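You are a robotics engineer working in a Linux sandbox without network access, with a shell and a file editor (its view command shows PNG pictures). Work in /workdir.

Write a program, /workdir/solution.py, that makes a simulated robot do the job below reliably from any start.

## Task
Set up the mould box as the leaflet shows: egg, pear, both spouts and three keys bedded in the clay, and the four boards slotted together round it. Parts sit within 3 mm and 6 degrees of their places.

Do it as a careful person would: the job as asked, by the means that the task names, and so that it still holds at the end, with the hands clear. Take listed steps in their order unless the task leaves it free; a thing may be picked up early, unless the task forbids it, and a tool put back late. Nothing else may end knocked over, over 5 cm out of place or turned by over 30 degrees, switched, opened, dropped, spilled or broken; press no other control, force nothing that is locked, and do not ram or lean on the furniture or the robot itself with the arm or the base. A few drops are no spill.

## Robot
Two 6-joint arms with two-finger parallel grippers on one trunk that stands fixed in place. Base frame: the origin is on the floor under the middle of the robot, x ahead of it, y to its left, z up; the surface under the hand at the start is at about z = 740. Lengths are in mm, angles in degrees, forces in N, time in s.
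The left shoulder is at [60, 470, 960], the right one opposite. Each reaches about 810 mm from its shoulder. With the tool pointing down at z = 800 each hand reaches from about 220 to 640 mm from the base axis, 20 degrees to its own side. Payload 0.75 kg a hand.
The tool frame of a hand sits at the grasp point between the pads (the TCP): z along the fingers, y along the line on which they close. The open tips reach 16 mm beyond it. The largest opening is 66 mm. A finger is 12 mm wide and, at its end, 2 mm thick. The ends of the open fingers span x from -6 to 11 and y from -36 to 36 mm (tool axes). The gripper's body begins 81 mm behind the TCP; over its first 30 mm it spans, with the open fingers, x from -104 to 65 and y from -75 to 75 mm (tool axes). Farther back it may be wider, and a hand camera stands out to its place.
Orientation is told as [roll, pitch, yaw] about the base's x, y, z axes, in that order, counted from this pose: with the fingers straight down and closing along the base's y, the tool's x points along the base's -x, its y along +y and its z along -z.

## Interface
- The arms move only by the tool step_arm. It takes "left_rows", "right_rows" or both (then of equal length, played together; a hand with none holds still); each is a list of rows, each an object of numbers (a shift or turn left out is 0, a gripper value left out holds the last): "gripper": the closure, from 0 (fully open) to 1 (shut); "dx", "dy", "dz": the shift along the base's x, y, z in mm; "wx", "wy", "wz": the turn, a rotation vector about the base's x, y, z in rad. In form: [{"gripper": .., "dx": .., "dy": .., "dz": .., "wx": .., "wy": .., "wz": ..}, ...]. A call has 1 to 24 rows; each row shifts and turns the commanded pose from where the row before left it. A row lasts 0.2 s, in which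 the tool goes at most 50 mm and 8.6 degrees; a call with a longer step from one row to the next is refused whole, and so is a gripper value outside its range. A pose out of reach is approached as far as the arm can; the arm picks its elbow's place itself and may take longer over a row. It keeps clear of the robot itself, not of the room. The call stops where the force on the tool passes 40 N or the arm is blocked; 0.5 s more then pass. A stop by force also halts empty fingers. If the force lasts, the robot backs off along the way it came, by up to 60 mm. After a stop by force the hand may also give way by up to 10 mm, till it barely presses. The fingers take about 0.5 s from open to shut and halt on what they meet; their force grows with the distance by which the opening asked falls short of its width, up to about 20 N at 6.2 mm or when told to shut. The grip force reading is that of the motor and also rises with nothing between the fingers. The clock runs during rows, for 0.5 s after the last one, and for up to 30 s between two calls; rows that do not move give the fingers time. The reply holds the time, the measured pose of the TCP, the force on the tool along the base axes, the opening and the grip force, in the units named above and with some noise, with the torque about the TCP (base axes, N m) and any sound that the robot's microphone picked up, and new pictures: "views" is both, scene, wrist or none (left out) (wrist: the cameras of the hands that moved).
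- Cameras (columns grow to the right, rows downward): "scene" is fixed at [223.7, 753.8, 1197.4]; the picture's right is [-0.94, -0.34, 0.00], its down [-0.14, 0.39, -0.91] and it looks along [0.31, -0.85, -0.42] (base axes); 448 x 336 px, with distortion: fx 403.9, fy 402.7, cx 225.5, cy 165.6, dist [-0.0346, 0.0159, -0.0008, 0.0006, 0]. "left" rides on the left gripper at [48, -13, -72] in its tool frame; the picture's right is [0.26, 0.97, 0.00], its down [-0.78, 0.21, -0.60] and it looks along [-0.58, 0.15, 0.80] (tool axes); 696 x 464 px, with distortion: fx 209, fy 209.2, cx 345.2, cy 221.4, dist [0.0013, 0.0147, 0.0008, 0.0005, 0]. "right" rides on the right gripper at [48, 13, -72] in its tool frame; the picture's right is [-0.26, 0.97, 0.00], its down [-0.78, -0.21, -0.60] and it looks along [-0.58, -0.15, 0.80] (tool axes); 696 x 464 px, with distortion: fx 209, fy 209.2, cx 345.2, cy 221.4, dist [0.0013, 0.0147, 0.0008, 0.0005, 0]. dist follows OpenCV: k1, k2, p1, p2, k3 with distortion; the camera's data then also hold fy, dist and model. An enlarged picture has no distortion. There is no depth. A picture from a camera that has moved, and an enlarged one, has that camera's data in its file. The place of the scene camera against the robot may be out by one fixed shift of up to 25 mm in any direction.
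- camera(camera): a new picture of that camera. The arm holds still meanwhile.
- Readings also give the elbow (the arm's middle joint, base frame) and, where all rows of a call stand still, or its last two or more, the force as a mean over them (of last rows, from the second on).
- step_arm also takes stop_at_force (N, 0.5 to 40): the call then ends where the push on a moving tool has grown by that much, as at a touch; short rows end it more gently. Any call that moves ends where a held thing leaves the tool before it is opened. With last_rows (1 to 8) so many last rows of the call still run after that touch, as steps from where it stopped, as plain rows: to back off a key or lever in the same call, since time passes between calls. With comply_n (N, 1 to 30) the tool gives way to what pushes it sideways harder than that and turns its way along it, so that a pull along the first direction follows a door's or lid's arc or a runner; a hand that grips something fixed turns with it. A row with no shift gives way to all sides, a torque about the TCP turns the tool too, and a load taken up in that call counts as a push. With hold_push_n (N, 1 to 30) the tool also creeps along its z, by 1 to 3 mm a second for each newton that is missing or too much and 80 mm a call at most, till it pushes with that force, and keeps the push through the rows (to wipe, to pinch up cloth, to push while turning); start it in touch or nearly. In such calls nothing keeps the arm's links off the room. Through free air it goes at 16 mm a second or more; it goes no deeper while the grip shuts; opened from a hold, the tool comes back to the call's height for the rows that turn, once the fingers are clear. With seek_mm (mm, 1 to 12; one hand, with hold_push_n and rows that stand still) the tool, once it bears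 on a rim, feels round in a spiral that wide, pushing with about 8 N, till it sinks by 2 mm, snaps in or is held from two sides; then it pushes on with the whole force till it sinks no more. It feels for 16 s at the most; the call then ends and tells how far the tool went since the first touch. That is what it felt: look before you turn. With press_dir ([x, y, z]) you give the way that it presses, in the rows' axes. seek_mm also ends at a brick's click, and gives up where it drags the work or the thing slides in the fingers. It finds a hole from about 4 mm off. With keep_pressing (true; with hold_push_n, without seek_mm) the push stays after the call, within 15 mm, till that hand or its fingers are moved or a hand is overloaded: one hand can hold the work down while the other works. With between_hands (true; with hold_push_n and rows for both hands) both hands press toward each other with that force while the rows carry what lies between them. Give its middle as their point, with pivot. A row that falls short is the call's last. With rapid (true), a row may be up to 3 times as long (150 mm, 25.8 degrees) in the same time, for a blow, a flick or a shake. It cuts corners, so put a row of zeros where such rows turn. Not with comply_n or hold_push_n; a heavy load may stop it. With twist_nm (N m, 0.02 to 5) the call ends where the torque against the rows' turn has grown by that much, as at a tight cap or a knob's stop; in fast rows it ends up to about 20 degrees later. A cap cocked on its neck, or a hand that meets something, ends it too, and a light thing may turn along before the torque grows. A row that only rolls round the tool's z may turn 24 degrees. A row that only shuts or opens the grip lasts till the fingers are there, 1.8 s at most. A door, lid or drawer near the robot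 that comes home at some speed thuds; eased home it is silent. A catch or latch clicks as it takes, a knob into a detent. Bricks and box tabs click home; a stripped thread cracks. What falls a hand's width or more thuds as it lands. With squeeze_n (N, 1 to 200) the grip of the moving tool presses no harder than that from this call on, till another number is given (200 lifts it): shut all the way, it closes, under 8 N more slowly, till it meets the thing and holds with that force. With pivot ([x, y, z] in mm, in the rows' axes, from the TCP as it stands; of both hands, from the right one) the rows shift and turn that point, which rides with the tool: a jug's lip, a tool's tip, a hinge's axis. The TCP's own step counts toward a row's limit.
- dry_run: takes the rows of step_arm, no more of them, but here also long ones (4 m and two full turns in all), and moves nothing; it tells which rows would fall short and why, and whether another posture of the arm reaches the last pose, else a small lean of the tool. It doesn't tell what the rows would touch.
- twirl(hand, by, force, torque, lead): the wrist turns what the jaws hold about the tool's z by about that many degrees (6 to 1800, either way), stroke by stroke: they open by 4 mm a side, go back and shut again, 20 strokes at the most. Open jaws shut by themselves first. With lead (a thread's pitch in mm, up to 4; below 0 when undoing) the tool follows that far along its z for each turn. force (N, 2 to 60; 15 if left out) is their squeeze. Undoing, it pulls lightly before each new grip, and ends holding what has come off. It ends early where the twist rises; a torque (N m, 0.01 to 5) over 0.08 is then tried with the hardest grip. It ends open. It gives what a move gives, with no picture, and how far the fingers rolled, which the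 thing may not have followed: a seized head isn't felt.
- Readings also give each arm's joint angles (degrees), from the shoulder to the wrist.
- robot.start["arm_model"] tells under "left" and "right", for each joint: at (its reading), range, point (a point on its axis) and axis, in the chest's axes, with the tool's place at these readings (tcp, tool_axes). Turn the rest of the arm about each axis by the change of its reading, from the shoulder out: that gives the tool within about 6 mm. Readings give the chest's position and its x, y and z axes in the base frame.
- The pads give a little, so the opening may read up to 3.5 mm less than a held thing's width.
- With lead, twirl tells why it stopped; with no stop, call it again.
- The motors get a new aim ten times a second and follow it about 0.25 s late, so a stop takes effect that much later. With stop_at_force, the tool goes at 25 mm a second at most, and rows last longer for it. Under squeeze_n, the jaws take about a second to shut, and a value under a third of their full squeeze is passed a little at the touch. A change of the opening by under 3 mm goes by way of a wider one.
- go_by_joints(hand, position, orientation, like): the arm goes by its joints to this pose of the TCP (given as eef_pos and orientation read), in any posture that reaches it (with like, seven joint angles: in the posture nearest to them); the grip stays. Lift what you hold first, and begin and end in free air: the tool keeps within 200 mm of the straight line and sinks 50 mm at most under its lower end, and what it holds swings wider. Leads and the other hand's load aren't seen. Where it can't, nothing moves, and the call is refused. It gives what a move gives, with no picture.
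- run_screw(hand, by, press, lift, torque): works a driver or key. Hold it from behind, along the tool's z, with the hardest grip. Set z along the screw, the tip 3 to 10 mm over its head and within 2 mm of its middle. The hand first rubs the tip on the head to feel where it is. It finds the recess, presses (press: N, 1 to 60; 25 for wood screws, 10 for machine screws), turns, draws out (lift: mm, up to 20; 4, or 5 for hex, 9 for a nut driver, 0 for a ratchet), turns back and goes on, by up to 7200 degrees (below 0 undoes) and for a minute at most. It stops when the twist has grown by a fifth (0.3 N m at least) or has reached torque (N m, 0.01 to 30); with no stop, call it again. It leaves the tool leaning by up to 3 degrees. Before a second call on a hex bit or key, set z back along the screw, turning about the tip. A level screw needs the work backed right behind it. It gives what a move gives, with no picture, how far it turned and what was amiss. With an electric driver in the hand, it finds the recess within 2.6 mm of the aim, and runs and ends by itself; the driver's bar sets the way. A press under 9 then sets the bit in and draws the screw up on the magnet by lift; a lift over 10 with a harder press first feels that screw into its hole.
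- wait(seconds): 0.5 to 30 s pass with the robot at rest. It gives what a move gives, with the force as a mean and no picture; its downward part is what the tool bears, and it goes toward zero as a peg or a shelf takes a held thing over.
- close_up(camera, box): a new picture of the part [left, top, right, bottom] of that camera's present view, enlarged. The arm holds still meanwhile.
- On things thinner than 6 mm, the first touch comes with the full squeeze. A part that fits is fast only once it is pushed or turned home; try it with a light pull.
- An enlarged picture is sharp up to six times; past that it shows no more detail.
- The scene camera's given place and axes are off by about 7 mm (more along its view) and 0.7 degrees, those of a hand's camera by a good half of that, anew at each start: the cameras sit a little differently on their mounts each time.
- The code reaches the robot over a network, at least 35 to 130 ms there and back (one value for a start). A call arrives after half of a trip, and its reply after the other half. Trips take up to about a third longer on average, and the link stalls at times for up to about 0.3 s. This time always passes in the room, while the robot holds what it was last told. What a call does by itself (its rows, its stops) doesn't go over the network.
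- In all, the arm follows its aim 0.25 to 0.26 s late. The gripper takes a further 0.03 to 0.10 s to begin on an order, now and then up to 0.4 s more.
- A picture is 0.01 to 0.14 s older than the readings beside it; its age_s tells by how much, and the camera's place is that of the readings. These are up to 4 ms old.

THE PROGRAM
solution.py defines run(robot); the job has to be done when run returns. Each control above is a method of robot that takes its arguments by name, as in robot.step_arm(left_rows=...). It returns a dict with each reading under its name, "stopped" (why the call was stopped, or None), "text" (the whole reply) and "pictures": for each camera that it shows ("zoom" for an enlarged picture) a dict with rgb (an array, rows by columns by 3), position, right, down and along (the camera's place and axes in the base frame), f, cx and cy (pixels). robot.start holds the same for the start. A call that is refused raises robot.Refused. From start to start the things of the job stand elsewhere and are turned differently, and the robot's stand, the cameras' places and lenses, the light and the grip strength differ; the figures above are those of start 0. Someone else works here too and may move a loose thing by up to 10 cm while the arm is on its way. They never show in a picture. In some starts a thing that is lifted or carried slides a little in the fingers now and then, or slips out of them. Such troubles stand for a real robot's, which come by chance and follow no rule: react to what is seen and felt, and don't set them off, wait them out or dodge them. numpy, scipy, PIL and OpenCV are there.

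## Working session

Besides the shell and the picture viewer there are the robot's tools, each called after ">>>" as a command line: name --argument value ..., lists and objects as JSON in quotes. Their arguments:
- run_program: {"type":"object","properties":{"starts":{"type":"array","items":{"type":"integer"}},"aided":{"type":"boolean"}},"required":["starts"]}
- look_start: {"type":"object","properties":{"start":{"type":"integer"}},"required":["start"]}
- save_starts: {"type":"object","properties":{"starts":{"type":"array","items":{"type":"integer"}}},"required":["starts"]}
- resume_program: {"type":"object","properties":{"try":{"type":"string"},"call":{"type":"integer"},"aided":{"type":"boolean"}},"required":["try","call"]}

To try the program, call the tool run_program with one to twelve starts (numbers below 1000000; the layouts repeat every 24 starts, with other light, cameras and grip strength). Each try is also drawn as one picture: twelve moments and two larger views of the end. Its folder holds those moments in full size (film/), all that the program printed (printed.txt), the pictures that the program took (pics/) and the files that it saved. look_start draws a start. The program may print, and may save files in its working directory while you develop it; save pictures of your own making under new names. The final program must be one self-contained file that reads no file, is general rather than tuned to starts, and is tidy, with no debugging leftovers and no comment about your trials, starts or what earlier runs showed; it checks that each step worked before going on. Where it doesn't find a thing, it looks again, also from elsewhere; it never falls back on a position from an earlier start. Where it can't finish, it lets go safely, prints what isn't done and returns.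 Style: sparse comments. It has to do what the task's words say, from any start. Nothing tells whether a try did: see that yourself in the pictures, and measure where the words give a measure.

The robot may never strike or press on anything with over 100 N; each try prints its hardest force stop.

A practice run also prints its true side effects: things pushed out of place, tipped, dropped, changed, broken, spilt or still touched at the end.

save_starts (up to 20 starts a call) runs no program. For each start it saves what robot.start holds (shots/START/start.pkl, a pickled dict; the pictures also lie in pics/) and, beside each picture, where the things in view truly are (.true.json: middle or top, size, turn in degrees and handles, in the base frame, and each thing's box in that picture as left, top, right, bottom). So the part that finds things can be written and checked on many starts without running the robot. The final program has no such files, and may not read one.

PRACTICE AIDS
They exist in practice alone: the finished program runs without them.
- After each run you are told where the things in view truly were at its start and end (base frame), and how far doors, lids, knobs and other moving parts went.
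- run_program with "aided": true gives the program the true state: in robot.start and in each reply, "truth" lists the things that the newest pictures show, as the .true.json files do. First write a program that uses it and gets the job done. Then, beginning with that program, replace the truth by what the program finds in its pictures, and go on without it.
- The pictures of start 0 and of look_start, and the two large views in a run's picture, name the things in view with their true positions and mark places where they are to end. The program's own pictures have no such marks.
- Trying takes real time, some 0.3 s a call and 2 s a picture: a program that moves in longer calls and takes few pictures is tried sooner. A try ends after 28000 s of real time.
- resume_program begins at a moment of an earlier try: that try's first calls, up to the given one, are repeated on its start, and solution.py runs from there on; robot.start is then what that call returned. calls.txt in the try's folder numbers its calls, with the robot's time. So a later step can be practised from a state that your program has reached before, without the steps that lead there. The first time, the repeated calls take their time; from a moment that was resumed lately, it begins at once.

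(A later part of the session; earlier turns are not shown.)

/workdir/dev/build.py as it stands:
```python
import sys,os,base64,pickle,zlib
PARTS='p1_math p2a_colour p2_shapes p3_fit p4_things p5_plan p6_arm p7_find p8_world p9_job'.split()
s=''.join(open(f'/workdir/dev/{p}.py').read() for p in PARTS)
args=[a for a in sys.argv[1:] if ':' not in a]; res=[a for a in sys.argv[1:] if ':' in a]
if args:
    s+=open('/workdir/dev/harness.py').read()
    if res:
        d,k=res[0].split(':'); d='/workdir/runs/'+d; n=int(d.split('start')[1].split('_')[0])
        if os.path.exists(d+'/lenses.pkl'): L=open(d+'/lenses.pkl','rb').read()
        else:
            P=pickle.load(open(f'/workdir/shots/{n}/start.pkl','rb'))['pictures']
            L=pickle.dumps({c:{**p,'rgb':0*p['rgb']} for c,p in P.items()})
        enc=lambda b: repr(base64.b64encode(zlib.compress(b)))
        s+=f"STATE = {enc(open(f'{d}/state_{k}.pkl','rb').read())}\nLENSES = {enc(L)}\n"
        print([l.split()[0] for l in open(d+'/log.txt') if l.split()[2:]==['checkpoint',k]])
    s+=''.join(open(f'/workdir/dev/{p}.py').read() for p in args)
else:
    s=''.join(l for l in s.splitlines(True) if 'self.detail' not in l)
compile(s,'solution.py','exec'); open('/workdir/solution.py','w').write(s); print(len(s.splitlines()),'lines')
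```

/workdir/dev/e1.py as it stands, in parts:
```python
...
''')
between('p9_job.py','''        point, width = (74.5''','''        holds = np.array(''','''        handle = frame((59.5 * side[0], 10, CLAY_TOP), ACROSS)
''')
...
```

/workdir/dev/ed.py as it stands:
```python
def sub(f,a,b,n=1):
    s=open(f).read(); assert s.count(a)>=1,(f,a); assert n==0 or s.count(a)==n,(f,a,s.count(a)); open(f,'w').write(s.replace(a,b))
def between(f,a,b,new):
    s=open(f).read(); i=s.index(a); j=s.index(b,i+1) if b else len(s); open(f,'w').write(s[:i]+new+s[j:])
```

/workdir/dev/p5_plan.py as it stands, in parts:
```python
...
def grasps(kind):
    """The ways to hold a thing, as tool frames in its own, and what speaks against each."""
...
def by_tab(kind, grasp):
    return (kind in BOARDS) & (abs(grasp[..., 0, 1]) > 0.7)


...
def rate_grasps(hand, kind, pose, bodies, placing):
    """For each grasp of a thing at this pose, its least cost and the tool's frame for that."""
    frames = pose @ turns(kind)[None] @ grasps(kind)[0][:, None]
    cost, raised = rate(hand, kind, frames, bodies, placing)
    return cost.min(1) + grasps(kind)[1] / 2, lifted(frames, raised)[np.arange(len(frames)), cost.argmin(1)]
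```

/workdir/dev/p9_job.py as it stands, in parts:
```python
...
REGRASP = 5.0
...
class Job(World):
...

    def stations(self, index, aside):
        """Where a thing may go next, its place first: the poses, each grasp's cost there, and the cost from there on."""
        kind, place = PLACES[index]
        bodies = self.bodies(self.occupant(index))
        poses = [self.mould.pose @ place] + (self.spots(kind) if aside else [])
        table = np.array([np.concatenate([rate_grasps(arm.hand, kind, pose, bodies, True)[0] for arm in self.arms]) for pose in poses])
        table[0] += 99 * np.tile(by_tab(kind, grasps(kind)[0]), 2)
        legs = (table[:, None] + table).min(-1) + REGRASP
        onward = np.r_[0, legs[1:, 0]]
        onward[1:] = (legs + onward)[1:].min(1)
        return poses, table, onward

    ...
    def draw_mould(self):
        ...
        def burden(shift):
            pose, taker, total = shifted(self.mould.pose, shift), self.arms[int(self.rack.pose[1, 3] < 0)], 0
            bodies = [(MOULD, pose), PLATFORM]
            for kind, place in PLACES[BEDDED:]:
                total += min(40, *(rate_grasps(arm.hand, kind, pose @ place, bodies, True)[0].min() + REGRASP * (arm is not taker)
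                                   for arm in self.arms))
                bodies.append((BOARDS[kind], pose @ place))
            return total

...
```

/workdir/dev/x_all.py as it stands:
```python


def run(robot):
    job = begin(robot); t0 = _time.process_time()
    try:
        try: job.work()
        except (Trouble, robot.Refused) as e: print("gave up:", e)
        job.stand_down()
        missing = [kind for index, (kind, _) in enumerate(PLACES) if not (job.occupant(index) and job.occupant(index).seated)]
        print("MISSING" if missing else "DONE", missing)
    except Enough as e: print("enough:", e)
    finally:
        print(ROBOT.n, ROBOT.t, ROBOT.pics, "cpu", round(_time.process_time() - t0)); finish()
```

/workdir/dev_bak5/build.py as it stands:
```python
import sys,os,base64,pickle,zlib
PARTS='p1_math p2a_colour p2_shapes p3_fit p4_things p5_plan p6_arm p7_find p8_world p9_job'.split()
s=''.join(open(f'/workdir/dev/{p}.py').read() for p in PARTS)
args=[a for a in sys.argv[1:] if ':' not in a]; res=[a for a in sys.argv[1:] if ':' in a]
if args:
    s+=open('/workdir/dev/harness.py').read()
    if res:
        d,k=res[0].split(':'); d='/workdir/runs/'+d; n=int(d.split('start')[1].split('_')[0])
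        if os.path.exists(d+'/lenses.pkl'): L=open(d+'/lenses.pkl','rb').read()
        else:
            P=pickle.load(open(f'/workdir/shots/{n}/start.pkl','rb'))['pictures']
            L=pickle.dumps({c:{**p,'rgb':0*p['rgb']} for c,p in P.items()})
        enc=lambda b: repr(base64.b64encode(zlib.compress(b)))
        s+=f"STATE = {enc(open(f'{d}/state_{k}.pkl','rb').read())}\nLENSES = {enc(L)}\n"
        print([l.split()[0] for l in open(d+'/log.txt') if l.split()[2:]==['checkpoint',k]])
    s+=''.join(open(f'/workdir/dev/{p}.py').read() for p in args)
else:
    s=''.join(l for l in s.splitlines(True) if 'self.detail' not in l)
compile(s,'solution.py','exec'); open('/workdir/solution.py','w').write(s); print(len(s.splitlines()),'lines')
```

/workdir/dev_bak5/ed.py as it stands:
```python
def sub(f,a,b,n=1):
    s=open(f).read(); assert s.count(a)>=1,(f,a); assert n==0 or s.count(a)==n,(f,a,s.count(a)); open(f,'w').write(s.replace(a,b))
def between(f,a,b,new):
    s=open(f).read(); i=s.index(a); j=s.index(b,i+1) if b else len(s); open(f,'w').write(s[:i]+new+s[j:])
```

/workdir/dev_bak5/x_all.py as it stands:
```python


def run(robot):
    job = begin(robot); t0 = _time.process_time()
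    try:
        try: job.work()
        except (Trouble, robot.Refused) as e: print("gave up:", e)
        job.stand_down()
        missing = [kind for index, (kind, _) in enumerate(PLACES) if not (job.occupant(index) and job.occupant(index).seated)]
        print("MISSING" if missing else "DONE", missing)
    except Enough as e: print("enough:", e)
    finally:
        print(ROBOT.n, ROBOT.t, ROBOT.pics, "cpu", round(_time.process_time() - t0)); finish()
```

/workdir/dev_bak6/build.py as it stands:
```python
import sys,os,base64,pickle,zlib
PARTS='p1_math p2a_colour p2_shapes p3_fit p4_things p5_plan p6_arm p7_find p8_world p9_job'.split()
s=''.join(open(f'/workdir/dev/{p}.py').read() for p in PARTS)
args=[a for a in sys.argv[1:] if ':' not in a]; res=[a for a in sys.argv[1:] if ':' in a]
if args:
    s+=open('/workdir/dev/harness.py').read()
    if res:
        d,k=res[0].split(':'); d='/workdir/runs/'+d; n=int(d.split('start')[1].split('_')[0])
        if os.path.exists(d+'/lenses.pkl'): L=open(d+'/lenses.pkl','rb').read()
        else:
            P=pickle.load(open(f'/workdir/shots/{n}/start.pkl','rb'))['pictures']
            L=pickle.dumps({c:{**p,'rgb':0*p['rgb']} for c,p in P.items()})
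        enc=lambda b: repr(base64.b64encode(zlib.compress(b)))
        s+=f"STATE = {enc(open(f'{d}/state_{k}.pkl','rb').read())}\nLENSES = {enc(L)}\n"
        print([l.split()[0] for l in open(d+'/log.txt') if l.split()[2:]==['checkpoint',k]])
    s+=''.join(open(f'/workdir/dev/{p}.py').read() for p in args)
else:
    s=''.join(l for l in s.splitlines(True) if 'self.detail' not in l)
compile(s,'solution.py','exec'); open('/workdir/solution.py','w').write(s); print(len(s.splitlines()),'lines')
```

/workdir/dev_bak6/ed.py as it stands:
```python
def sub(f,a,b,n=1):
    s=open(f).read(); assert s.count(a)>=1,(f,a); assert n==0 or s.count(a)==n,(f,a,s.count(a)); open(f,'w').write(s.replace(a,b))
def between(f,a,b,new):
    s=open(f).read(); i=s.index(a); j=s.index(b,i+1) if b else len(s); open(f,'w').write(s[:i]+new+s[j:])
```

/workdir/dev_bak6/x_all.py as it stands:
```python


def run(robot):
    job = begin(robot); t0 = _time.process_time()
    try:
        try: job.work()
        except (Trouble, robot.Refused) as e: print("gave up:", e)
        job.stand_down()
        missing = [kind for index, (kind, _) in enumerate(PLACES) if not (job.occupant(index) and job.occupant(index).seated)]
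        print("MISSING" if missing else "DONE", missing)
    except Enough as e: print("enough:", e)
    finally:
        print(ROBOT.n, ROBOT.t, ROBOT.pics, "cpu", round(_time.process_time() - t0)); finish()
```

```bash
cd /workdir; cat > /tmp/e.py <<'EOF'
from ed import *
f='p9_job.py'
sub(f,'''                total += min(40, *(rate_grasps(arm.hand, kind, pose @ place, bodies, True)[0].min() + REGRASP * (arm is not taker)
                                   for arm in self.arms))
''','''                costs = self.place_costs(kind, pose @ place, bodies).reshape(2, -1).min(1)
                total += 1.6 * min(40, *(cost + REGRASP * (arm is not taker) for cost, arm in zip(costs, self.arms)))
''')
sub(f,'''    def stations(self, index, aside):''','''    def place_costs(self, kind, pose, bodies, final=True):
        """For each hand and grasp, the cost of leaving a thing at this pose; a board held by a tab can't be slotted in."""
        barred = 99 * final * by_tab(kind, grasps(kind)[0])
        return np.concatenate([rate_grasps(arm.hand, kind, pose, bodies, True)[0] + barred for arm in self.arms])

    def stations(self, index, aside):''')
sub(f,'''        table = np.array([np.concatenate([rate_grasps(arm.hand, kind, pose, bodies, True)[0] for arm in self.arms]) for pose in poses])
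        table[0] += 99 * np.tile(by_tab(kind, grasps(kind)[0]), 2)
''','''        table = np.array([self.place_costs(kind, pose, bodies, pose is poses[0]) for pose in poses])
''')
sub('t_draw3.py',"+ REGRASP * (arm is not taker)","+ 99*by_tab(kind,grasps(kind)[0]) + REGRASP * (arm is not taker)")
EOF
cd dev; PYTHONPATH=. python3 /tmp/e.py;  time python3 t_draw3.py
```

```text
4 [514. -72.  82.] draw [-38.   5.] ['L 1.2 x0', 'R 6.0 x0', 'L 1.0 x0', 'R 5.0 x0']
5 [509.   1. -88.] draw [-38.  -1.] ['L 3.2 x7', 'L 0.4 x0', 'R 5.2 x0', 'L 0.2 x0']
7 [ 463. -108.  -91.] draw [-112.   42.] ['L 1.1 x0', 'L 0.2 x0', 'R 5.0 x0', 'L 0.1 x0']
8 [357.  45. 101.] draw [0. 0.] ['L 0.0 x0', 'L 0.0 x0', 'L 0.0 x0', 'L 1.6 x0']
10 [497.  62. -95.] draw [0. 0.] ['L 4.5 x7', 'L 0.1 x0', 'L 1.8 x0', 'L 0.1 x0']
11 [509.  16. -96.] draw [-80.   8.] ['L 1.5 x0', 'L 0.0 x0', 'L 1.7 x0', 'L 0.0 x0']
0 [491.   1. -93.] draw [-35.  15.] ['L 2.5 x0', 'L 0.2 x0', 'L 4.5 x7', 'L 0.1 x0']
1 [551.  -2.  10.] draw [-79.  13.] ['L 0.2 x0', 'R 5.4 x0', 'L 2.0 x0', 'L 0.2 x0']
3 [521.  15. -95.] draw [-119.   11.] ['L 0.7 x0', 'L 0.0 x0', 'L 1.2 x0', 'L 0.0 x0']
12 [362. -27.  -7.] draw [0. 0.] ['L 0.0 x0', 'L 4.6 x0', 'L 1.1 x0', 'L 0.0 x0']
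13 [569. -56. -93.] draw [-38.   2.] ['R 11.4 x7', 'L 2.2 x0', 'R 5.3 x0', 'L 2.3 x0']
14 [532. -52. 102.] draw [-38.   6.] ['L 1.0 x0', 'L 4.9 x7', 'L 1.6 x0', 'R 5.2 x0']
15 [431. -26.  89.] draw [0. 0.] ['L 0.2 x0', 'L 2.2 x0', 'L 0.2 x0', 'R 5.0 x0']
16 [501.   4.  -4.] draw [-73.  32.] ['L 0.0 x0', 'L 1.1 x0', 'L 1.2 x0', 'L 0.0 x0']
17 [603. -54. -88.] draw [-74. -29.] ['R 11.4 x7', 'L 3.3 x7', 'R 5.2 x0', 'L 6.3 x14']
18 [ 395.   50. -179.] draw [0. 0.] ['L 0.6 x0', 'L 0.0 x0', 'L 0.0 x0', 'L 0.4 x0']
19 [561. -60. -13.] draw [-101.   65.] ['L 0.2 x0', 'L 1.6 x0', 'R 6.6 x0', 'L 0.2 x0']
20 [ 554.   66. -170.] draw [-79.  14.] ['L 1.8 x0', 'L 0.0 x0', 'L 0.0 x0', 'L 0.8 x0']
21 [ 508.    3. -176.] draw [-77.  22.] ['L 2.5 x0', 'L 0.0 x0', 'L 0.0 x0', 'L 1.0 x0']
real	0m38.406s
user	0m28.544s
sys	0m1.225s
```

```bash
cd /workdir; sed -i 's|"cpu", round(_time.process_time() - t0)); finish()|"cpu", round(_time.process_time() - t0), "MB", __import__("resource").getrusage(0).ru_maxrss // 1024); finish()|' dev/x_all.py; python3 dev/build.py x_all
```

```text
2435 lines
```

>>> run_program --starts '[118,119,122,123,126,127,129,131,132,139]' --aided true

```text
start 118: the program ran to its end; ended at 995 s after 579 calls; force stops 0; side effects: none; picture: runs/037_start118/film.png
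truly, at the start (base frame, mm): mould board middle [541.0, -27.0, 763.0], turned 174.0 degrees; clay egg middle [695.0, -277.0, 759.0], turned 167.0 degrees; pouring spout middle [435.0, -275.0, 774.0], turned -101.0 degrees; clay pear middle [539.0, -367.0, 757.0], turned -177.0 degrees; pouring spout middle [414.0, -383.0, 774.0], turned -101.0 degrees; mould key middle [336.0, -33.0, 753.0], turned -23.0 degrees; mould key middle [448.0, -463.0, 753.0], turned 138.0 degrees; mould key middle [376.0, -114.0, 753.0], turned 47.0 degrees; long board middle [336.0, 260.0, 788.0], turned -97.0 degrees; short board middle [381.0, 255.0, 788.0], turned -97.0 degrees; long board middle [427.0, 249.0, 788.0], turned -97.0 degrees; short board middle [473.0, 244.0, 788.0], turned -97.0 degrees; board rack middle [404.0, 252.0, 754.0], turned -97.0 degrees; model rest middle [417.0, -297.0, 755.0], turned -101.0 degrees; key block middle [591.0, -235.0, 748.0], turned -99.0 degrees
truly, at the end (base frame, mm): mould board middle [438.0, 15.0, 763.0], turned 164.0 degrees; clay egg middle [466.0, 5.0, 786.0], turned 169.0 degrees; pouring spout middle [397.0, -18.0, 785.0], turned 164.0 degrees; clay pear middle [409.0, 23.0, 786.0], turned 164.0 degrees; pouring spout middle [455.0, -35.0, 785.0], turned 164.0 degrees; mould key middle [502.0, 43.0, 790.0], turned -47.0 degrees; mould key middle [397.0, 72.0, 790.0], turned -109.0 degrees; mould key middle [426.0, -27.0, 790.0], turned -71.0 degrees; long board middle [422.0, -46.0, 798.0], turned -16.0 degrees; short board middle [368.0, 36.0, 798.0], turned 75.0 degrees; long board middle [455.0, 76.0, 798.0], turned -16.0 degrees; short board middle [508.0, -5.0, 798.0], turned -105.0 degrees; model rest middle [416.0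, -298.0, 755.0], turned -101.0 degrees
Trying again: the right arm stopped: stopped in row 4 (right hand): the arm was blocked (hand on something outside); the commanded pose is now the measured one
Trying again: no hand can take the key
Trying again: the short doesn't go into its place
DONE []
579 995.4 200 cpu 116 MB 294

start 119: the program ran to its end; ended at 908 s after 523 calls; force stops 0; side effects: none; picture: runs/037_start119/film.png
truly, at the start (base frame, mm): mould board middle [376.0, 7.0, 763.0], turned -21.0 degrees; clay egg middle [455.0, -227.0, 760.0], turned -89.0 degrees; pouring spout middle [429.0, -290.0, 774.0], turned -77.0 degrees; clay pear middle [594.0, 58.0, 757.0], turned 26.0 degrees; pouring spout middle [453.0, -397.0, 774.0], turned -77.0 degrees; mould key middle [302.0, -165.0, 753.0], turned 108.0 degrees; mould key middle [613.0, -207.0, 753.0], turned -31.0 degrees; mould key middle [679.0, -267.0, 753.0], turned -159.0 degrees; long board middle [489.0, 306.0, 788.0], turned -113.0 degrees; short board middle [532.0, 288.0, 788.0], turned -113.0 degrees; long board middle [574.0, 271.0, 788.0], turned -113.0 degrees; short board middle [617.0, 253.0, 788.0], turned -113.0 degrees; board rack middle [553.0, 280.0, 754.0], turned -113.0 degrees; model rest middle [421.0, -317.0, 755.0], turned -77.0 degrees; key block middle [516.0, -259.0, 748.0], turned -77.0 degrees
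truly, at the end (base frame, mm): mould board middle [377.0, 7.0, 763.0], turned -21.0 degrees; clay egg middle [349.0, 19.0, 787.0], turned -20.0 degrees; pouring spout middle [364.0, 59.0, 785.0], turned -21.0 degrees; clay pear middle [405.0, -3.0, 786.0], turned -21.0 degrees; pouring spout middle [420.0, 37.0, 785.0], turned -20.0 degrees; mould key middle [412.0, -54.0, 790.0], turned 66.0 degrees; mould key middle [393.0, 48.0, 790.0], turned -1.0 degrees; mould key middle [310.0, -16.0, 790.0], turned 0.0 degrees; long board middle [354.0, -51.0, 798.0], turned -21.0 degrees; short board middle [445.0, -18.0, 798.0], turned -111.0 degrees; long board middle [399.0, 66.0, 798.0], turned 159.0 degrees; short board middle [309.0, 33.0, 798.0], turned -111.0 degrees; model rest middle [419.0, -317.0, 755.0], turned -77.0 degrees
DONE []
523 907.5 180 cpu 82 MB 223

start 122: the program ran to its end; ended at 1013 s after 558 calls; force stops 0; side effects: none; picture: runs/037_start122/film.png
truly, at the start (base frame, mm): mould board middle [465.0, 6.0, 763.0], turned 12.0 degrees; clay egg middle [687.0, -168.0, 759.0], turned -143.0 degrees; pouring spout middle [461.0, -236.0, 774.0], turned -91.0 degrees; clay pear middle [375.0, -275.0, 757.0], turned -17.0 degrees; pouring spout middle [458.0, -346.0, 774.0], turned -91.0 degrees; mould key middle [667.0, -228.0, 753.0], turned -159.0 degrees; mould key middle [588.0, -257.0, 753.0], turned 42.0 degrees; mould key middle [261.0, -313.0, 753.0], turned -96.0 degrees; long board middle [538.0, 304.0, 788.0], turned -117.0 degrees; short board middle [579.0, 283.0, 788.0], turned -117.0 degrees; long board middle [620.0, 262.0, 788.0], turned -117.0 degrees; short board middle [661.0, 241.0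, 788.0], turned -117.0 degrees; model rest middle [447.0, -260.0, 755.0], turned -91.0 degrees; key block middle [538.0, -233.0, 748.0], turned -97.0 degrees
truly, at the end (base frame, mm): mould board middle [465.0, 6.0, 763.0], turned 12.0 degrees; clay egg middle [435.0, 3.0, 786.0], turned 11.0 degrees; pouring spout middle [426.0, 43.0, 785.0], turned 12.0 degrees; clay pear middle [495.0, 13.0, 786.0], turned 12.0 degrees; pouring spout middle [485.0, 56.0, 785.0], turned 12.0 degrees; mould key middle [456.0, 49.0, 790.0], turned 42.0 degrees; long board middle [452.0, 68.0, 798.0], turned 12.0 degrees; short board middle [537.0, 22.0, 798.0], turned 102.0 degrees; long board middle [479.0, -56.0, 798.0], turned -168.0 degrees; short board middle [394.0, -10.0, 798.0], turned 102.0 degrees
DONE []
558 1012.9 184 cpu 118 MB 277

start 123: the program ran to its end; ended at 886 s after 517 calls; force stops 0; side effects: none; picture: runs/037_start123/film.png
truly, at the start (base frame, mm): mould board middle [523.0, 16.0, 763.0], turned -95.0 degrees; clay egg middle [636.0, -209.0, 759.0], turned -148.0 degrees; pouring spout middle [467.0, -211.0, 774.0], turned -82.0 degrees; clay pear middle [353.0, 61.0, 757.0], turned 64.0 degrees; pouring spout middle [483.0, -320.0, 774.0], turned -82.0 degrees; mould key middle [660.0, -344.0, 753.0], turned -142.0 degrees; mould key middle [411.0, -428.0, 753.0], turned 162.0 degrees; mould key middle [295.0, -254.0, 753.0], turned -18.0 degrees; long board middle [440.0, 298.0, 788.0], turned -104.0 degrees; short board middle [485.0, 286.0, 788.0], turned -104.0 degrees; long board middle [529.0, 275.0, 788.0], turned -104.0 degrees; short board middle [574.0, 264.0, 788.0], turned -104.0 degrees; model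 rest middle [457.0, -238.0, 755.0], turned -82.0 degrees; key block middle [555.0, -235.0, 748.0], turned -90.0 degrees; board rack middle [507.0, 281.0, 754.0], turned -104.0 degrees
truly, at the end (base frame, mm): mould board middle [392.0, 26.0, 763.0], turned -93.0 degrees; clay egg middle [396.0, 56.0, 787.0], turned -92.0 degrees; pouring spout middle [438.0, 54.0, 785.0], turned -92.0 degrees; clay pear middle [391.0, -4.0, 786.0], turned -92.0 degrees; pouring spout middle [435.0, -6.0, 785.0], turned -92.0 degrees; mould key middle [436.0, 24.0, 790.0], turned -107.0 degrees; mould key middle [346.0, -25.0, 790.0], turned 153.0 degrees; mould key middle [351.0, 83.0, 790.0], turned -157.0 degrees; long board middle [455.0, 24.0, 798.0], turned -93.0 degrees; short board middle [389.0, -46.0, 798.0], turned -3.0 degrees; long board middle [329.0, 30.0, 798.0], turned -93.0 degrees; short board middle [396.0, 100.0, 798.0], turned 177.0 degrees
Trying again: no hand can take the pear
Trying again: the key is not where it was
DONE []
517 886.0 180 cpu 105 MB 288

start 126: the program ran to its end; ended at 827 s after 497 calls; force stops 0; side effects: none; picture: runs/037_start126/film.png
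truly, at the start (base frame, mm): mould board middle [570.0, 29.0, 763.0], turned 177.0 degrees; clay egg middle [626.0, -271.0, 759.0], turned -96.0 degrees; pouring spout middle [478.0, -216.0, 774.0], turned -87.0 degrees; clay pear middle [355.0, -207.0, 757.0], turned 146.0 degrees; pouring spout middle [483.0, -326.0, 774.0], turned -87.0 degrees; mould key middle [623.0, -181.0, 753.0], turned -171.0 degrees; mould key middle [419.0, -435.0, 753.0], turned -175.0 degrees; mould key middle [388.0, -315.0, 753.0], turned 55.0 degrees; long board middle [474.0, 271.0, 788.0], turned -96.0 degrees; short board middle [520.0, 266.0, 788.0], turned -96.0 degrees; long board middle [566.0, 261.0, 788.0], turned -96.0 degrees; short board middle [611.0, 256.0, 788.0], turned -96.0 degrees; model rest middle [466.0, -242.0, 755.0], turned -87.0 degrees; key block middle [555.0, -235.0, 748.0], turned -90.0 degrees; board rack middle [543.0, 263.0, 754.0], turned -96.0 degrees
truly, at the end (base frame, mm): mould board middle [452.0, 43.0, 763.0], turned 170.0 degrees; clay egg middle [481.0, 35.0, 786.0], turned 170.0 degrees; pouring spout middle [415.0, 6.0, 785.0], turned 169.0 degrees; clay pear middle [423.0, 48.0, 786.0], turned 170.0 degrees; pouring spout middle [474.0, -4.0, 785.0], turned 170.0 degrees; mould key middle [513.0, 77.0, 790.0], turned 171.0 degrees; mould key middle [445.0, 0.0, 790.0], turned 171.0 degrees; mould key middle [407.0, 96.0, 790.0], turned 137.0 degrees; long board middle [442.0, -19.0, 798.0], turned -10.0 degrees; short board middle [381.0, 56.0, 798.0], turned -100.0 degrees; long board middle [464.0, 105.0, 798.0], turned -10.0 degrees; short board middle [525.0, 31.0, 798.0], turned -100.0 degrees
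DONE []
497 827.0 166 cpu 84 MB 225

start 127: the program ran to its end; ended at 925 s after 538 calls; force stops 0; side effects: none; picture: runs/037_start127/film.png
truly, at the start (base frame, mm): mould board middle [471.0, -107.0, 763.0], turned -90.0 degrees; clay egg middle [645.0, -321.0, 759.0], turned -40.0 degrees; pouring spout middle [444.0, -342.0, 774.0], turned -89.0 degrees; clay pear middle [375.0, -241.0, 757.0], turned 171.0 degrees; pouring spout middle [446.0, -452.0, 774.0], turned -89.0 degrees; mould key middle [627.0, 84.0, 753.0], turned -116.0 degrees; mould key middle [676.0, -207.0, 753.0], turned -95.0 degrees; mould key middle [624.0, -184.0, 753.0], turned -124.0 degrees; long board middle [345.0, 173.0, 788.0], turned -93.0 degrees; short board middle [391.0, 171.0, 788.0], turned -93.0 degrees; long board middle [437.0, 168.0, 788.0], turned -93.0 degrees; short board middle [483.0, 166.0, 788.0], turned -93.0 degrees; board rack middle [414.0, 170.0, 754.0], turned -93.0 degrees; model rest middle [431.0, -368.0, 755.0], turned -89.0 degrees; key block middle [555.0, -335.0, 748.0], turned -90.0 degrees
truly, at the end (base frame, mm): mould board middle [386.0, -93.0, 763.0], turned -92.0 degrees; clay egg middle [390.0, -63.0, 786.0], turned -92.0 degrees; pouring spout middle [431.0, -64.0, 785.0], turned -91.0 degrees; clay pear middle [386.0, -123.0, 786.0], turned -97.0 degrees; pouring spout middle [430.0, -124.0, 785.0], turned -92.0 degrees; mould key middle [343.0, -38.0, 790.0], turned -172.0 degrees; mould key middle [341.0, -145.0, 790.0], turned -155.0 degrees; mould key middle [430.0, -95.0, 790.0], turned -91.0 degrees; long board middle [450.0, -94.0, 798.0], turned -92.0 degrees; short board middle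 [385.0, -166.0, 798.0], turned 178.0 degrees; long board middle [324.0, -90.0, 798.0], turned -92.0 degrees; short board middle [389.0, -20.0, 798.0], turned -2.0 degrees; model rest middle [430.0, -369.0, 755.0], turned -89.0 degrees
Trying again: something is in the way
DONE []
538 925.1 184 cpu 95 MB 235

start 129: the program ran to its end; ended at 803 s after 464 calls; force stops 0; side effects: none; picture: runs/037_start129/film.png
truly, at the start (base frame, mm): mould board middle [520.0, -3.0, 763.0], turned -96.0 degrees; clay egg middle [487.0, -439.0, 759.0], turned -144.0 degrees; pouring spout middle [468.0, -247.0, 774.0], turned -91.0 degrees; clay pear middle [359.0, -204.0, 757.0], turned -121.0 degrees; pouring spout middle [465.0, -357.0, 774.0], turned -91.0 degrees; mould key middle [540.0, -378.0, 749.0], turned -177.0 degrees; mould key middle [336.0, -5.0, 753.0], turned -164.0 degrees; mould key middle [616.0, -187.0, 753.0], turned 89.0 degrees; long board middle [463.0, 306.0, 788.0], turned -122.0 degrees; short board middle [502.0, 281.0, 788.0], turned -122.0 degrees; long board middle [541.0, 257.0, 788.0], turned -122.0 degrees; short board middle [580.0, 232.0, 788.0], turned -122.0 degrees; model rest middle [454.0, -271.0, 755.0], turned -91.0 degrees; board rack middle [522.0, 269.0, 754.0], turned -122.0 degrees; key block middle [542.0, -238.0, 748.0], turned -85.0 degrees
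truly, at the end (base frame, mm): mould board middle [396.0, 39.0, 763.0], turned -95.0 degrees; clay egg middle [401.0, 69.0, 786.0], turned -96.0 degrees; pouring spout middle [443.0, 65.0, 785.0], turned -95.0 degrees; clay pear middle [394.0, 10.0, 786.0], turned -95.0 degrees; pouring spout middle [438.0, 5.0, 785.0], turned -95.0 degrees; mould key middle [347.0, -11.0, 790.0], turned -79.0 degrees; mould key middle [357.0, 97.0, 790.0], turned -129.0 degrees; mould key middle [440.0, 36.0, 790.0], turned 113.0 degrees; long board middle [459.0, 34.0, 798.0], turned -95.0 degrees; short board middle [390.0, -33.0, 798.0], turned -5.0 degrees; long board middle [334.0, 45.0, 798.0], turned -95.0 degrees; short board middle [402.0, 112.0, 798.0], turned 175.0 degrees
Trying again: no hand can take the key
DONE []
464 803.0 162 cpu 111 MB 298

start 131: the program ran to its end; ended at 842 s after 490 calls; force stops 0; side effects: none; picture: runs/037_start131/film.png
truly, at the start (base frame, mm): mould board middle [514.0, 20.0, 763.0], turned -96.0 degrees; clay egg middle [382.0, -379.0, 759.0], turned -142.0 degrees; pouring spout middle [472.0, -232.0, 774.0], turned -90.0 degrees; clay pear middle [371.0, -229.0, 757.0], turned 108.0 degrees; pouring spout middle [471.0, -342.0, 774.0], turned -90.0 degrees; mould key middle [621.0, -149.0, 753.0], turned 81.0 degrees; mould key middle [692.0, -286.0, 753.0], turned -135.0 degrees; mould key middle [364.0, 28.0, 753.0], turned -113.0 degrees; long board middle [471.0, 297.0, 788.0], turned -93.0 degrees; short board middle [517.0, 295.0, 788.0], turned -93.0 degrees; long board middle [563.0, 292.0, 788.0], turned -93.0 degrees; short board middle [609.0, 290.0, 788.0], turned -93.0 degrees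; model rest middle [458.0, -257.0, 755.0], turned -90.0 degrees; key block middle [555.0, -235.0, 748.0], turned -90.0 degrees
truly, at the end (base frame, mm): mould board middle [419.0, 30.0, 763.0], turned -94.0 degrees; clay egg middle [424.0, 59.0, 786.0], turned -95.0 degrees; pouring spout middle [461.0, -3.0, 785.0], turned -94.0 degrees; clay pear middle [417.0, 0.0, 786.0], turned -94.0 degrees; pouring spout middle [465.0, 56.0, 785.0], turned -94.0 degrees; mould key middle [462.0, 26.0, 790.0], turned 111.0 degrees; mould key middle [370.0, -21.0, 790.0], turned -72.0 degrees; mould key middle [379.0, 87.0, 790.0], turned -82.0 degrees; long board middle [482.0, 25.0, 798.0], turned -95.0 degrees; short board middle [413.0, -44.0, 798.0], turned -4.0 degrees; long board middle [356.0, 34.0, 798.0], turned -95.0 degrees; short board middle [425.0, 102.0, 798.0], turned -4.0 degrees
Trying again: no hand can take the key
DONE []
490 841.7 169 cpu 104 MB 284

start 132: the program ran to its end; ended at 785 s after 472 calls; force stops 0; side effects: none; picture: runs/037_start132/film.png
truly, at the start (base frame, mm): mould board middle [367.0, -25.0, 763.0], turned -7.0 degrees; clay egg middle [362.0, -335.0, 759.0], turned 56.0 degrees; pouring spout middle [474.0, -308.0, 774.0], turned -88.0 degrees; clay pear middle [571.0, -428.0, 757.0], turned -89.0 degrees; pouring spout middle [478.0, -418.0, 774.0], turned -88.0 degrees; mould key middle [340.0, -175.0, 753.0], turned -91.0 degrees; mould key middle [489.0, -168.0, 753.0], turned 167.0 degrees; mould key middle [620.0, -66.0, 753.0], turned 15.0 degrees; long board middle [482.0, 202.0, 788.0], turned -100.0 degrees; short board middle [527.0, 194.0, 788.0], turned -100.0 degrees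; long board middle [572.0, 186.0, 788.0], turned -100.0 degrees; short board middle [618.0, 179.0, 788.0], turned -100.0 degrees; model rest middle [461.0, -334.0, 755.0], turned -88.0 degrees; board rack middle [550.0, 190.0, 754.0], turned -100.0 degrees; key block middle [555.0, -285.0, 748.0], turned -90.0 degrees
truly, at the end (base frame, mm): mould board middle [367.0, -25.0, 763.0], turned -7.0 degrees; clay egg middle [337.0, -19.0, 786.0], turned -6.0 degrees; pouring spout middle [342.0, 24.0, 785.0], turned -7.0 degrees; clay pear middle [397.0, -28.0, 786.0], turned -7.0 degrees; pouring spout middle [402.0, 16.0, 785.0], turned -7.0 degrees; mould key middle [416.0, -75.0, 790.0], turned -74.0 degrees; mould key middle [372.0, 19.0, 790.0], turned 163.0 degrees; mould key middle [308.0, -62.0, 790.0], turned 75.0 degrees; long board middle [374.0, 38.0, 798.0], turned 173.0 degrees; short board middle [440.0, -32.0, 798.0], turned -97.0 degrees; long board middle [359.0, -87.0, 798.0], turned -7.0 degrees; short board middle [294.0, -16.0, 798.0], turned -97.0 degrees; model rest middle [460.0, -331.0, 755.0], turned -88.0 degrees
DONE []
472 784.9 165 cpu 83 MB 220

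start 139: the program ran to its end; ended at 1044 s after 584 calls; force stops 0; side effects: none; picture: runs/037_start139/film.png
truly, at the start (base frame, mm): mould board middle [557.0, -56.0, 763.0], turned -12.0 degrees; clay egg middle [511.0, -431.0, 759.0], turned -110.0 degrees; pouring spout middle [463.0, -295.0, 774.0], turned -90.0 degrees; clay pear middle [363.0, -383.0, 757.0], turned 28.0 degrees; pouring spout middle [463.0, -405.0, 774.0], turned -90.0 degrees; mould key middle [602.0, -278.0, 753.0], turned -92.0 degrees; mould key middle [352.0, -56.0, 753.0], turned -4.0 degrees; mould key middle [322.0, -148.0, 753.0], turned -57.0 degrees; long board middle [472.0, 270.0, 788.0], turned -123.0 degrees; short board middle [510.0, 245.0, 788.0], turned -123.0 degrees; long board middle [549.0, 220.0, 788.0], turned -123.0 degrees; short board middle [587.0, 195.0, 788.0], turned -123.0 degrees; model rest middle [450.0, -320.0, 755.0], turned -90.0 degrees; key block middle [543.0, -330.0, 748.0], turned -82.0 degrees; board rack middle [530.0, 233.0, 754.0], turned -123.0 degrees
truly, at the end (base frame, mm): mould board middle [501.0, -43.0, 763.0], turned -10.0 degrees; clay egg middle [471.0, -36.0, 786.0], turned -16.0 degrees; pouring spout middle [479.0, 6.0, 785.0], turned -10.0 degrees; clay pear middle [530.0, -48.0, 786.0], turned -9.0 degrees; pouring spout middle [538.0, -5.0, 785.0], turned -10.0 degrees; mould key middle [546.0, -96.0, 790.0], turned -70.0 degrees; mould key middle [509.0, 0.0, 790.0], turned 25.0 degrees; mould key middle [440.0, -78.0, 790.0], turned -19.0 degrees; long board middle [490.0, -106.0, 798.0], turned -10.0 degrees; short board middle [572.0, -56.0, 798.0], turned -100.0 degrees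; long board middle [511.0, 19.0, 798.0], turned 170.0 degrees; short board middle [429.0, -31.0, 798.0], turned 80.0 degrees; model rest middle [449.0, -318.0, 755.0], turned -90.0 degrees
Trying again: the right arm stopped: stopped in row 3 (right hand): the arm was blocked (hand on something outside); the commanded pose is now the measured one
Trying again: the short has moved
Trying again: the short has moved
DONE []
584 1043.8 180 cpu 94 MB 224
```

```bash
cd /workdir; for s in 118 139 127 123 129 131; do echo "== $s"; ./L 037_start$s "TROUBLE|hook|dislodged|slide" 0 999 200; done; for s in 118 139 127; do ./L 037_start$s "set [01] " 0 999 200 | tail -2;  grep -A1 "set [01] " runs/037_start$s/log.txt | tail -5 | grep truth; done
```

```text
== 118
 56 114 hook right [1. 0. 0.] 0.37 at [478.3 -38.3 784.5] lean 17 to 61 camx 86 [ 60.7 17.1 44.5 116.6 -114.6 9.2]
 61 125 slide right at [478.4 -39.3 786.6] lean 18 to 62 camx 86 to [353.9 20.3 786.6] gap 31.90
 73 144 TROUBLE the right arm stopped: stopped in row 4 (right hand): the arm was blocked (hand on something outside); the commanded pose is now the measured one
 75 147 hook right [1. 0. 0.] 0.37 at [478.4 -38.2 784.5] lean 17 to 62 camx 87 [ 60.7 17.1 44.5 116.6 -114.6 9.2]
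162 280 slide right at [444.9 -66.7 806.2] lean 15 to 29 camx 164 to [449.9 -51.3 804.7] gap 0.00
207 344 slide right at [386.6 -57.4 805.4] lean 15 to 30 camx 164 to [392.8 -34.5 804.7] gap 0.00
271 434 dislodged key False
271 434 TROUBLE no hand can take the key
441 730 TROUBLE the short doesn't go into its place
== 139
 60 117 hook right [-1. -0. -0.] 0.48 at [503.7 -46.1 785.5] lean 24 to 77 camx 77 [ -59. 0.9 45.5 -114. -114. -24.2]
 67 135 slide right at [505.7 -48.4 785.9] lean 24 to 77 camx 77 to [389.8 26.5 785.9] gap 31.90
 74 146 TROUBLE the right arm stopped: stopped in row 3 (right hand): the arm was blocked (hand on something outside); the commanded pose is now the measured one
 76 149 hook right [-1. -0. -0.] 0.48 at [504.5 -47.1 785.5] lean 24 to 77 camx 77 [ -59. 0.9 45.5 -114. -114. -24.2]
 79 154 hook right [-1. -0. -0.] 0.37 at [475.7 -33.6 784.5] lean 17 to 55 camx 80 [ -60.7 2.9 44.5 -120.5 -122.6 -24.5]
 84 165 slide right at [476.9 -34.1 785.7] lean 17 to 54 camx 80 to [422.1 -22.3 785.7] gap 32.20
187 344 slide left at [488.1 45.3 805.1] lean 28 to -60 camx 168 to [484.4 19.7 804.7] gap 0.00
238 435 slide left at [547.6 33.6 804. ] lean 28 to -60 camx 169 to [543.2 8.9 804.7] gap 0.00
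362 610 slide left at [475.8 263.3 823.9] lean 1 to 138 camx 56 to [444.2 284.4 823.9] gap 8.20
487 864 TROUBLE the short has moved
528 943 TROUBLE the short has moved
== 127
 59 124 hook right [-0. -1. -0.] 1.86 at [ 371.7 -103.7 772. ] lean 14 to -1 camx -91 [ -2.8 -91.5 32. -166. -0. -0. ]
 66 141 slide right at [ 371.5 -104.2 772.2] lean 14 to 1 camx -90 to [242.3 -55.5 772.2] gap 45.90
 77 156 TROUBLE something is in the way
 79 160 hook right [-0. -1. -0.] 1.86 at [ 371.5 -104.8 772. ] lean 14 to -1 camx -91 [ -2.8 -91.5 32. -166. -0. -0. ]
167 318 slide right at [462.5 -67.9 805.8] lean 15 to 90 camx -74 to [439.2 -67. 805. ] gap 0.00
208 376 slide right at [ 459.9 -127.9 803.9] lean 0 to 34 camx 90 to [ 436.4 -127. 803.5] gap 0.00
351 586 slide right at [460.5 -71.7 802.6] lean 15 to 90 camx 105 to [440.2 -71.1 803.6] gap 0.00
== 123
 58 123 hook left [-0. -1. -0.] 1.87 at [429.4 20.5 772. ] lean 14 to -5 camx 85 [ 2.8 -91.5 32. -0. 178.7 21.9]
 65 141 slide left at [429.2 19.9 775.2] lean 14 to -6 camx 85 to [291.8 32.8 775.2] gap 45.80
109 211 dislodged pear False
109 211 TROUBLE no hand can take the pear
190 361 slide left at [470. 53.1 802. ] lean 15 to -91 camx 75 to [452.4 52.7 805. ] gap 0.00
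265 469 TROUBLE the key is not where it was
== 129
 58 124 hook left [-0. -1. -0.] 1.99 at [422.5 6.9 772. ] lean 14 to -6 camx -96 [ -2.8 -91.5 32. -166. -0. -0. ]
 65 143 slide left at [423.6 6.3 774.2] lean 14 to -6 camx -96 to [299.9 67.6 774.2] gap 45.90
198 342 slide right at [460.2 -6. 801.9] lean 27 to 91 camx -73 to [446.1 -3.6 805.4] gap 0.00
264 445 dislodged key False
264 445 TROUBLE no hand can take the key
== 131
 58 117 hook left [-0. -1. -0.] 1.86 at [417.9 27.8 772. ] lean 14 to -6 camx -96 [ -2.8 -91.5 32. -166. -0. -0. ]
 64 133 slide left at [418.9 28.7 770.6] lean 15 to -5 camx -96 to [321.4 38.6 770.6] gap 46.00
197 334 slide right at [487.1 -15.8 804.3] lean 28 to 90 camx -73 to [472.3 -13.7 805.4] gap 0.00
221 375 slide right at [485.5 -14.4 804.3] lean 28 to 91 camx -73 to [471. -13. 805.4] gap 0.00
285 465 dislodged key False
285 465 TROUBLE no hand can take the key
571 986 set 0 egg True 0.85 off [ 1.1 -0.7 0.9] turn 0.39 2
572 986 set 1 pear True 0.80 off [ 1.4 -1.2 1. ] turn 1.68 2
571   986   truth: est-true [0.8 0.4 0.9] est [-28.9   2.3  46.9] tilt 83
572   986   truth: est-true [ 1.3 -0.5  1. ] est [31.4 -0.2 47. ] tilt 2
570 1023 set 0 egg True 0.90 off [0.2 1.2 2. ] turn 0.94 2
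571 1023 set 1 pear True 0.86 off [0.2 0.4 1.5] turn 2.42 2
570  1023   truth: est-true [1.  2.5 2. ] est [-29.8   4.2  48. ] tilt 76
571  1023   truth: est-true [0.8 1.3 1.5] est [30.2  1.4 47.5] tilt 32
529 914 set 0 egg True 1.00 off [ 0.4 -0.2 -0.4] turn 1.62 2
530 914 set 1 pear True 0.81 off [ 1.1 -0.9 0.1] turn 1.43 2
529   914   truth: est-true [ 0.5 -0.2 -0.4] est [-29.6   2.8  45.6] tilt 8
530   914   truth: est-true [ 1.1 -1.   0.1] est [31.1  0.1 46.1] tilt 74
```

```bash
cd /workdir; for s in 118 139 127 123 129; do echo "== $s"; ./L 037_start$s "slid |draw mould|mould (left|right)" 50 90 700 | grep -v "draw mould [0-9]* -\?20" | head -12; done; python3 - <<'EOF'
import json
for s,cs in ((118,(70,73)),(139,(72,74)),(127,(74,77))):
    for l in open(f'/workdir/runs/037_start{s}/calls.txt'):
        if int(l.split()[0]) in range(cs[0],cs[1]+1): print(s,l.strip()[:200])
EOF
```

```text
== 118
 56 114 draw mould 0 0.00 0 77.96
 56 114 draw mould 38 0.00 8 37.06
 56 114 draw mould 80 0.00 17 37.06
 56 114 draw mould 120 0.00 20 30.46
 58 120 mould right 0.94 1142.90 [-0. -0.4 1.9 -0.2 -0.2 0.2]
 73 144 slid ([10.7, -2.8, -3. ], [9.2, 5.2, 1.2]) ([17.8, -9.3, 0.3], [10. , 4.7, 1.7]) ([24.3, -13.4, 2.7], [15.8, 4.2, 1. ]) ([26.9, -17.4, 4.6], [14.3, 1.9, 2. ]) ([26.8, -18.7, 5.6], [16.3, -0.9, 4.3]) ([1.7, -1.4, 2.5], [11.3, -1.4, 5.7]) ([11.4, -5.9, 2.4], [14.8, 0.1, 4.7]) ([15.3, -9.8, 3. ], [16.1, -0.4, 5.8]) ([17.2, -10.8, 3.9], [14.6, -5. , 5.7]) ([20.5, -12.2, 3.5], [14.4, -5.4, 8.6]) ([19.5, -11.9, 3.7], [14.9, -4.1, 8.5]) gap 31.90
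 75 147 draw mould 0 0.00 0 77.92
 75 147 draw mould 38 0.00 8 37.19
 75 147 draw mould 80 0.00 17 37.19
 75 147 draw mould 120 0.00 20 30.18
 78 152 mould right 0.06 1021.56 [-0.9 2.9 2.4 0.3 0.1 1.6]
 78 152 mould right 0.13 1781.18 [ 45.9 1.7 -39.7 -3.6 -1.5 -11.6]
== 139
 60 117 draw mould 0 0.00 0 86.96
 60 117 draw mould 38 0.00 4 32.85
 60 117 draw mould 80 0.00 13 32.85
 60 117 draw mould 120 0.00 16 32.02
 63 127 mould right 0.96 1329.24 [ 1.1 -1. 0.8 -0.2 0.1 -0.2]
 74 146 slid ([11.5, -3.3, -1.8], [7.8, 3.7, 1.3]) ([17.3, -7.9, 1.5], [9.6, 2.7, 3. ]) ([23.2, -13.2, 4.8], [13. , 2.7, 3.1]) ([28.4, -18.9, 4.9], [14.5, 0.4, 3. ]) ([28.7, -21.5, 5.4], [16.4, -2.2, 4.3]) ([25.9, -20.6, 6.3], [13.7, -6.3, 8.4]) gap 32.20
 76 149 draw mould 0 0.00 0 87.15
 76 149 draw mould 38 0.00 4 33.10
 76 149 draw mould 80 0.00 13 33.10
 76 149 draw mould 120 0.00 16 32.13
 79 154 mould right 0.34 1334.19 [-7.2 6. -0.5 0.1 0.6 1.3]
 79 154 mould right 0.94 1462.82 [-29.5 5.6 0.6 -0.3 0.1 1. ]
== 127
 59 124 draw mould 0 0.00 0 24.79
 59 124 draw mould 38 0.00 4 24.57
 59 124 draw mould 80 0.00 9 24.57
 59 124 draw mould 120 0.00 12 24.36
 62 133 mould right 0.90 1710.27 [ 0.9 -0.2 1.1 0.3 0.5 0.1]
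 77 156 slid ([9.5, -0.5, -4.6], [5.2, 2.4, 1.2]) ([18. , -5.7, -3.4], [11.2, 3.7, -1.5]) ([17.9, -9.5, -2.7], [12.4, 0.9, -0.9]) ([11.1, -9.3, -2.7], [11.3, -0.1, 0.7]) ([7.1, -6.7, -2.3], [11.3, -0.2, -1.2]) ([4.4, -4.7, -2.3], [11.3, -0.8, -1. ]) ([2.9, -3.6, -1.8], [10.6, -0.3, -0.2]) ([6.9, -4.6, -1.1], [10.6, -0.6, -0.8]) ([17.5, -8.6, -0.9], [11.5, -0.3, -0.6]) ([28.1, -12.6, -0.7], [10.4, -0.5, -1.4]) ([38.9, -16.5, -0.6], [9.9, 1.1, -1. ]) gap 47.50
 79 160 draw mould 0 0.00 0 24.99
 79 160 draw mould 38 0.00 4 24.69
 79 160 draw mould 80 0.00 9 24.69
 79 160 draw mould 120 0.00 12 24.46
 82 165 mould right 0.10 1608.02 [-13.1 -2.4 0.6 -0.5 0.4 -0.6]
 82 165 mould right 0.23 1396.84 [-12.8 -53.4 -9.1 -11. 0.5 -2.2]
== 123
 58 123 draw mould 0 0.00 0 33.74
 58 123 draw mould 38 0.00 4 22.45
 58 123 draw mould 80 0.00 13 19.84
 58 123 draw mould 120 0.00 16 19.04
 62 136 mould left 0.86 1721.75 [ 0.3 -0.1 1.7 0.2 0. -0. ]
 78 162 slid ([10.3, -1.4, -4. ], [9.8, -8.7, -1.4]) ([14.3, 7. , -2.9], [12.6, -7.5, -2.3]) ([14.9, 9.3, -1.1], [12.8, -7. , -1.1]) ([14.9, 9.7, -0.6], [11.9, -2.8, 0.5]) ([13.5, 8.3, -0.6], [13.4, -3. , -2. ]) ([9.6, 6.7, -1.1], [12.6, -2.3, 0. ]) ([4.9, 5.1, -1.8], [12. , -4.2, -0.2]) ([1.9, 3.2, -1.7], [11.2, -2.7, -0.8]) ([-0.3, 1.8, -1.1], [12.4, -2.9, -0.1]) ([0.3, 0.4, -0.1], [12.4, -4.7, -1.5]) ([1.9, -0.1, 2.4], [12.6, -4.7, -0.7]) ([5.2, -0.5, 4.9], [12.7, -3.1, 1.1]) ([4.1, -0.4, 5.4], [13.6, -2.3, 2.3]) gap 49.00
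 83 168 mould left 0.84 1748.82 [1.1 3.5 1.4 0.1 0.1 2.7]
== 129
 58 124 draw mould 0 0.00 0 27.67
 58 124 draw mould 38 0.00 4 25.18
 58 124 draw mould 80 0.00 13 22.72
 58 124 draw mould 120 0.00 16 20.42
 62 137 mould left 0.82 1276.07 [ 0.6 0.6 0.8 -0. -0.1 -0.2]
 78 162 slid ([8.6, -1.8, -4.1], [8.6, -8.4, -1.4]) ([11.5, 3.8, -2.1], [10.9, -9. , -1.5]) ([11.8, 5.5, -1.6], [11.1, -7.9, -3.3]) ([11.1, 5. , -0.7], [11.3, -6.1, -1.3]) ([8.7, 4.8, 0. ], [10.8, -4.6, -1.2]) ([6.7, 3.4, 0.8], [10.7, -5.5, -0.7]) ([5.4, 2.2, 1.2], [12.4, -5.8, -1. ]) ([4.2, 0.8, 1.5], [12. , -4.2, 1.1]) ([2.5, 0.3, 1.5], [11.7, -6.2, 0.4]) ([2.5, -1.3, 1.7], [12.3, -6.8, -0.5]) ([1.2, -1. , 1.1], [11.7, -6.2, 0.2]) ([-0.4, -0.3, 0.4], [11.7, -5.5, 0. ]) ([-1.1, -0.1, 0.7], [9.9, -4. , -0.3]) gap 47.50
 83 168 mould left 0.57 1422.88 [ 0.7 3. 0.7 0. -0.1 0.6]
 83 168 mould left 0.89 1324.18 [17.5 3. 1.6 -0.2 -0.2 0.7]
 83 168 mould left 0.89 1324.25 [17.5 3. 1.6 -0.2 -0.2 0.7]
 83 168 draw mould 0 0.00 0 2.00
 83 168 draw mould 38 0.00 4 2.00
 83 168 draw mould 80 0.00 9 2.00
118 70 139.4 s step_arm
118 71 141.0 s step_arm
118 72 142.6 s step_arm
118 73 143.9 s step_arm
139 72 142.8 s step_arm
139 73 144.4 s step_arm
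139 74 145.6 s step_arm
127 74 153.9 s step_arm
127 75 154.7 s step_arm
127 76 155.4 s step_arm
127 77 156.2 s step_arm
```

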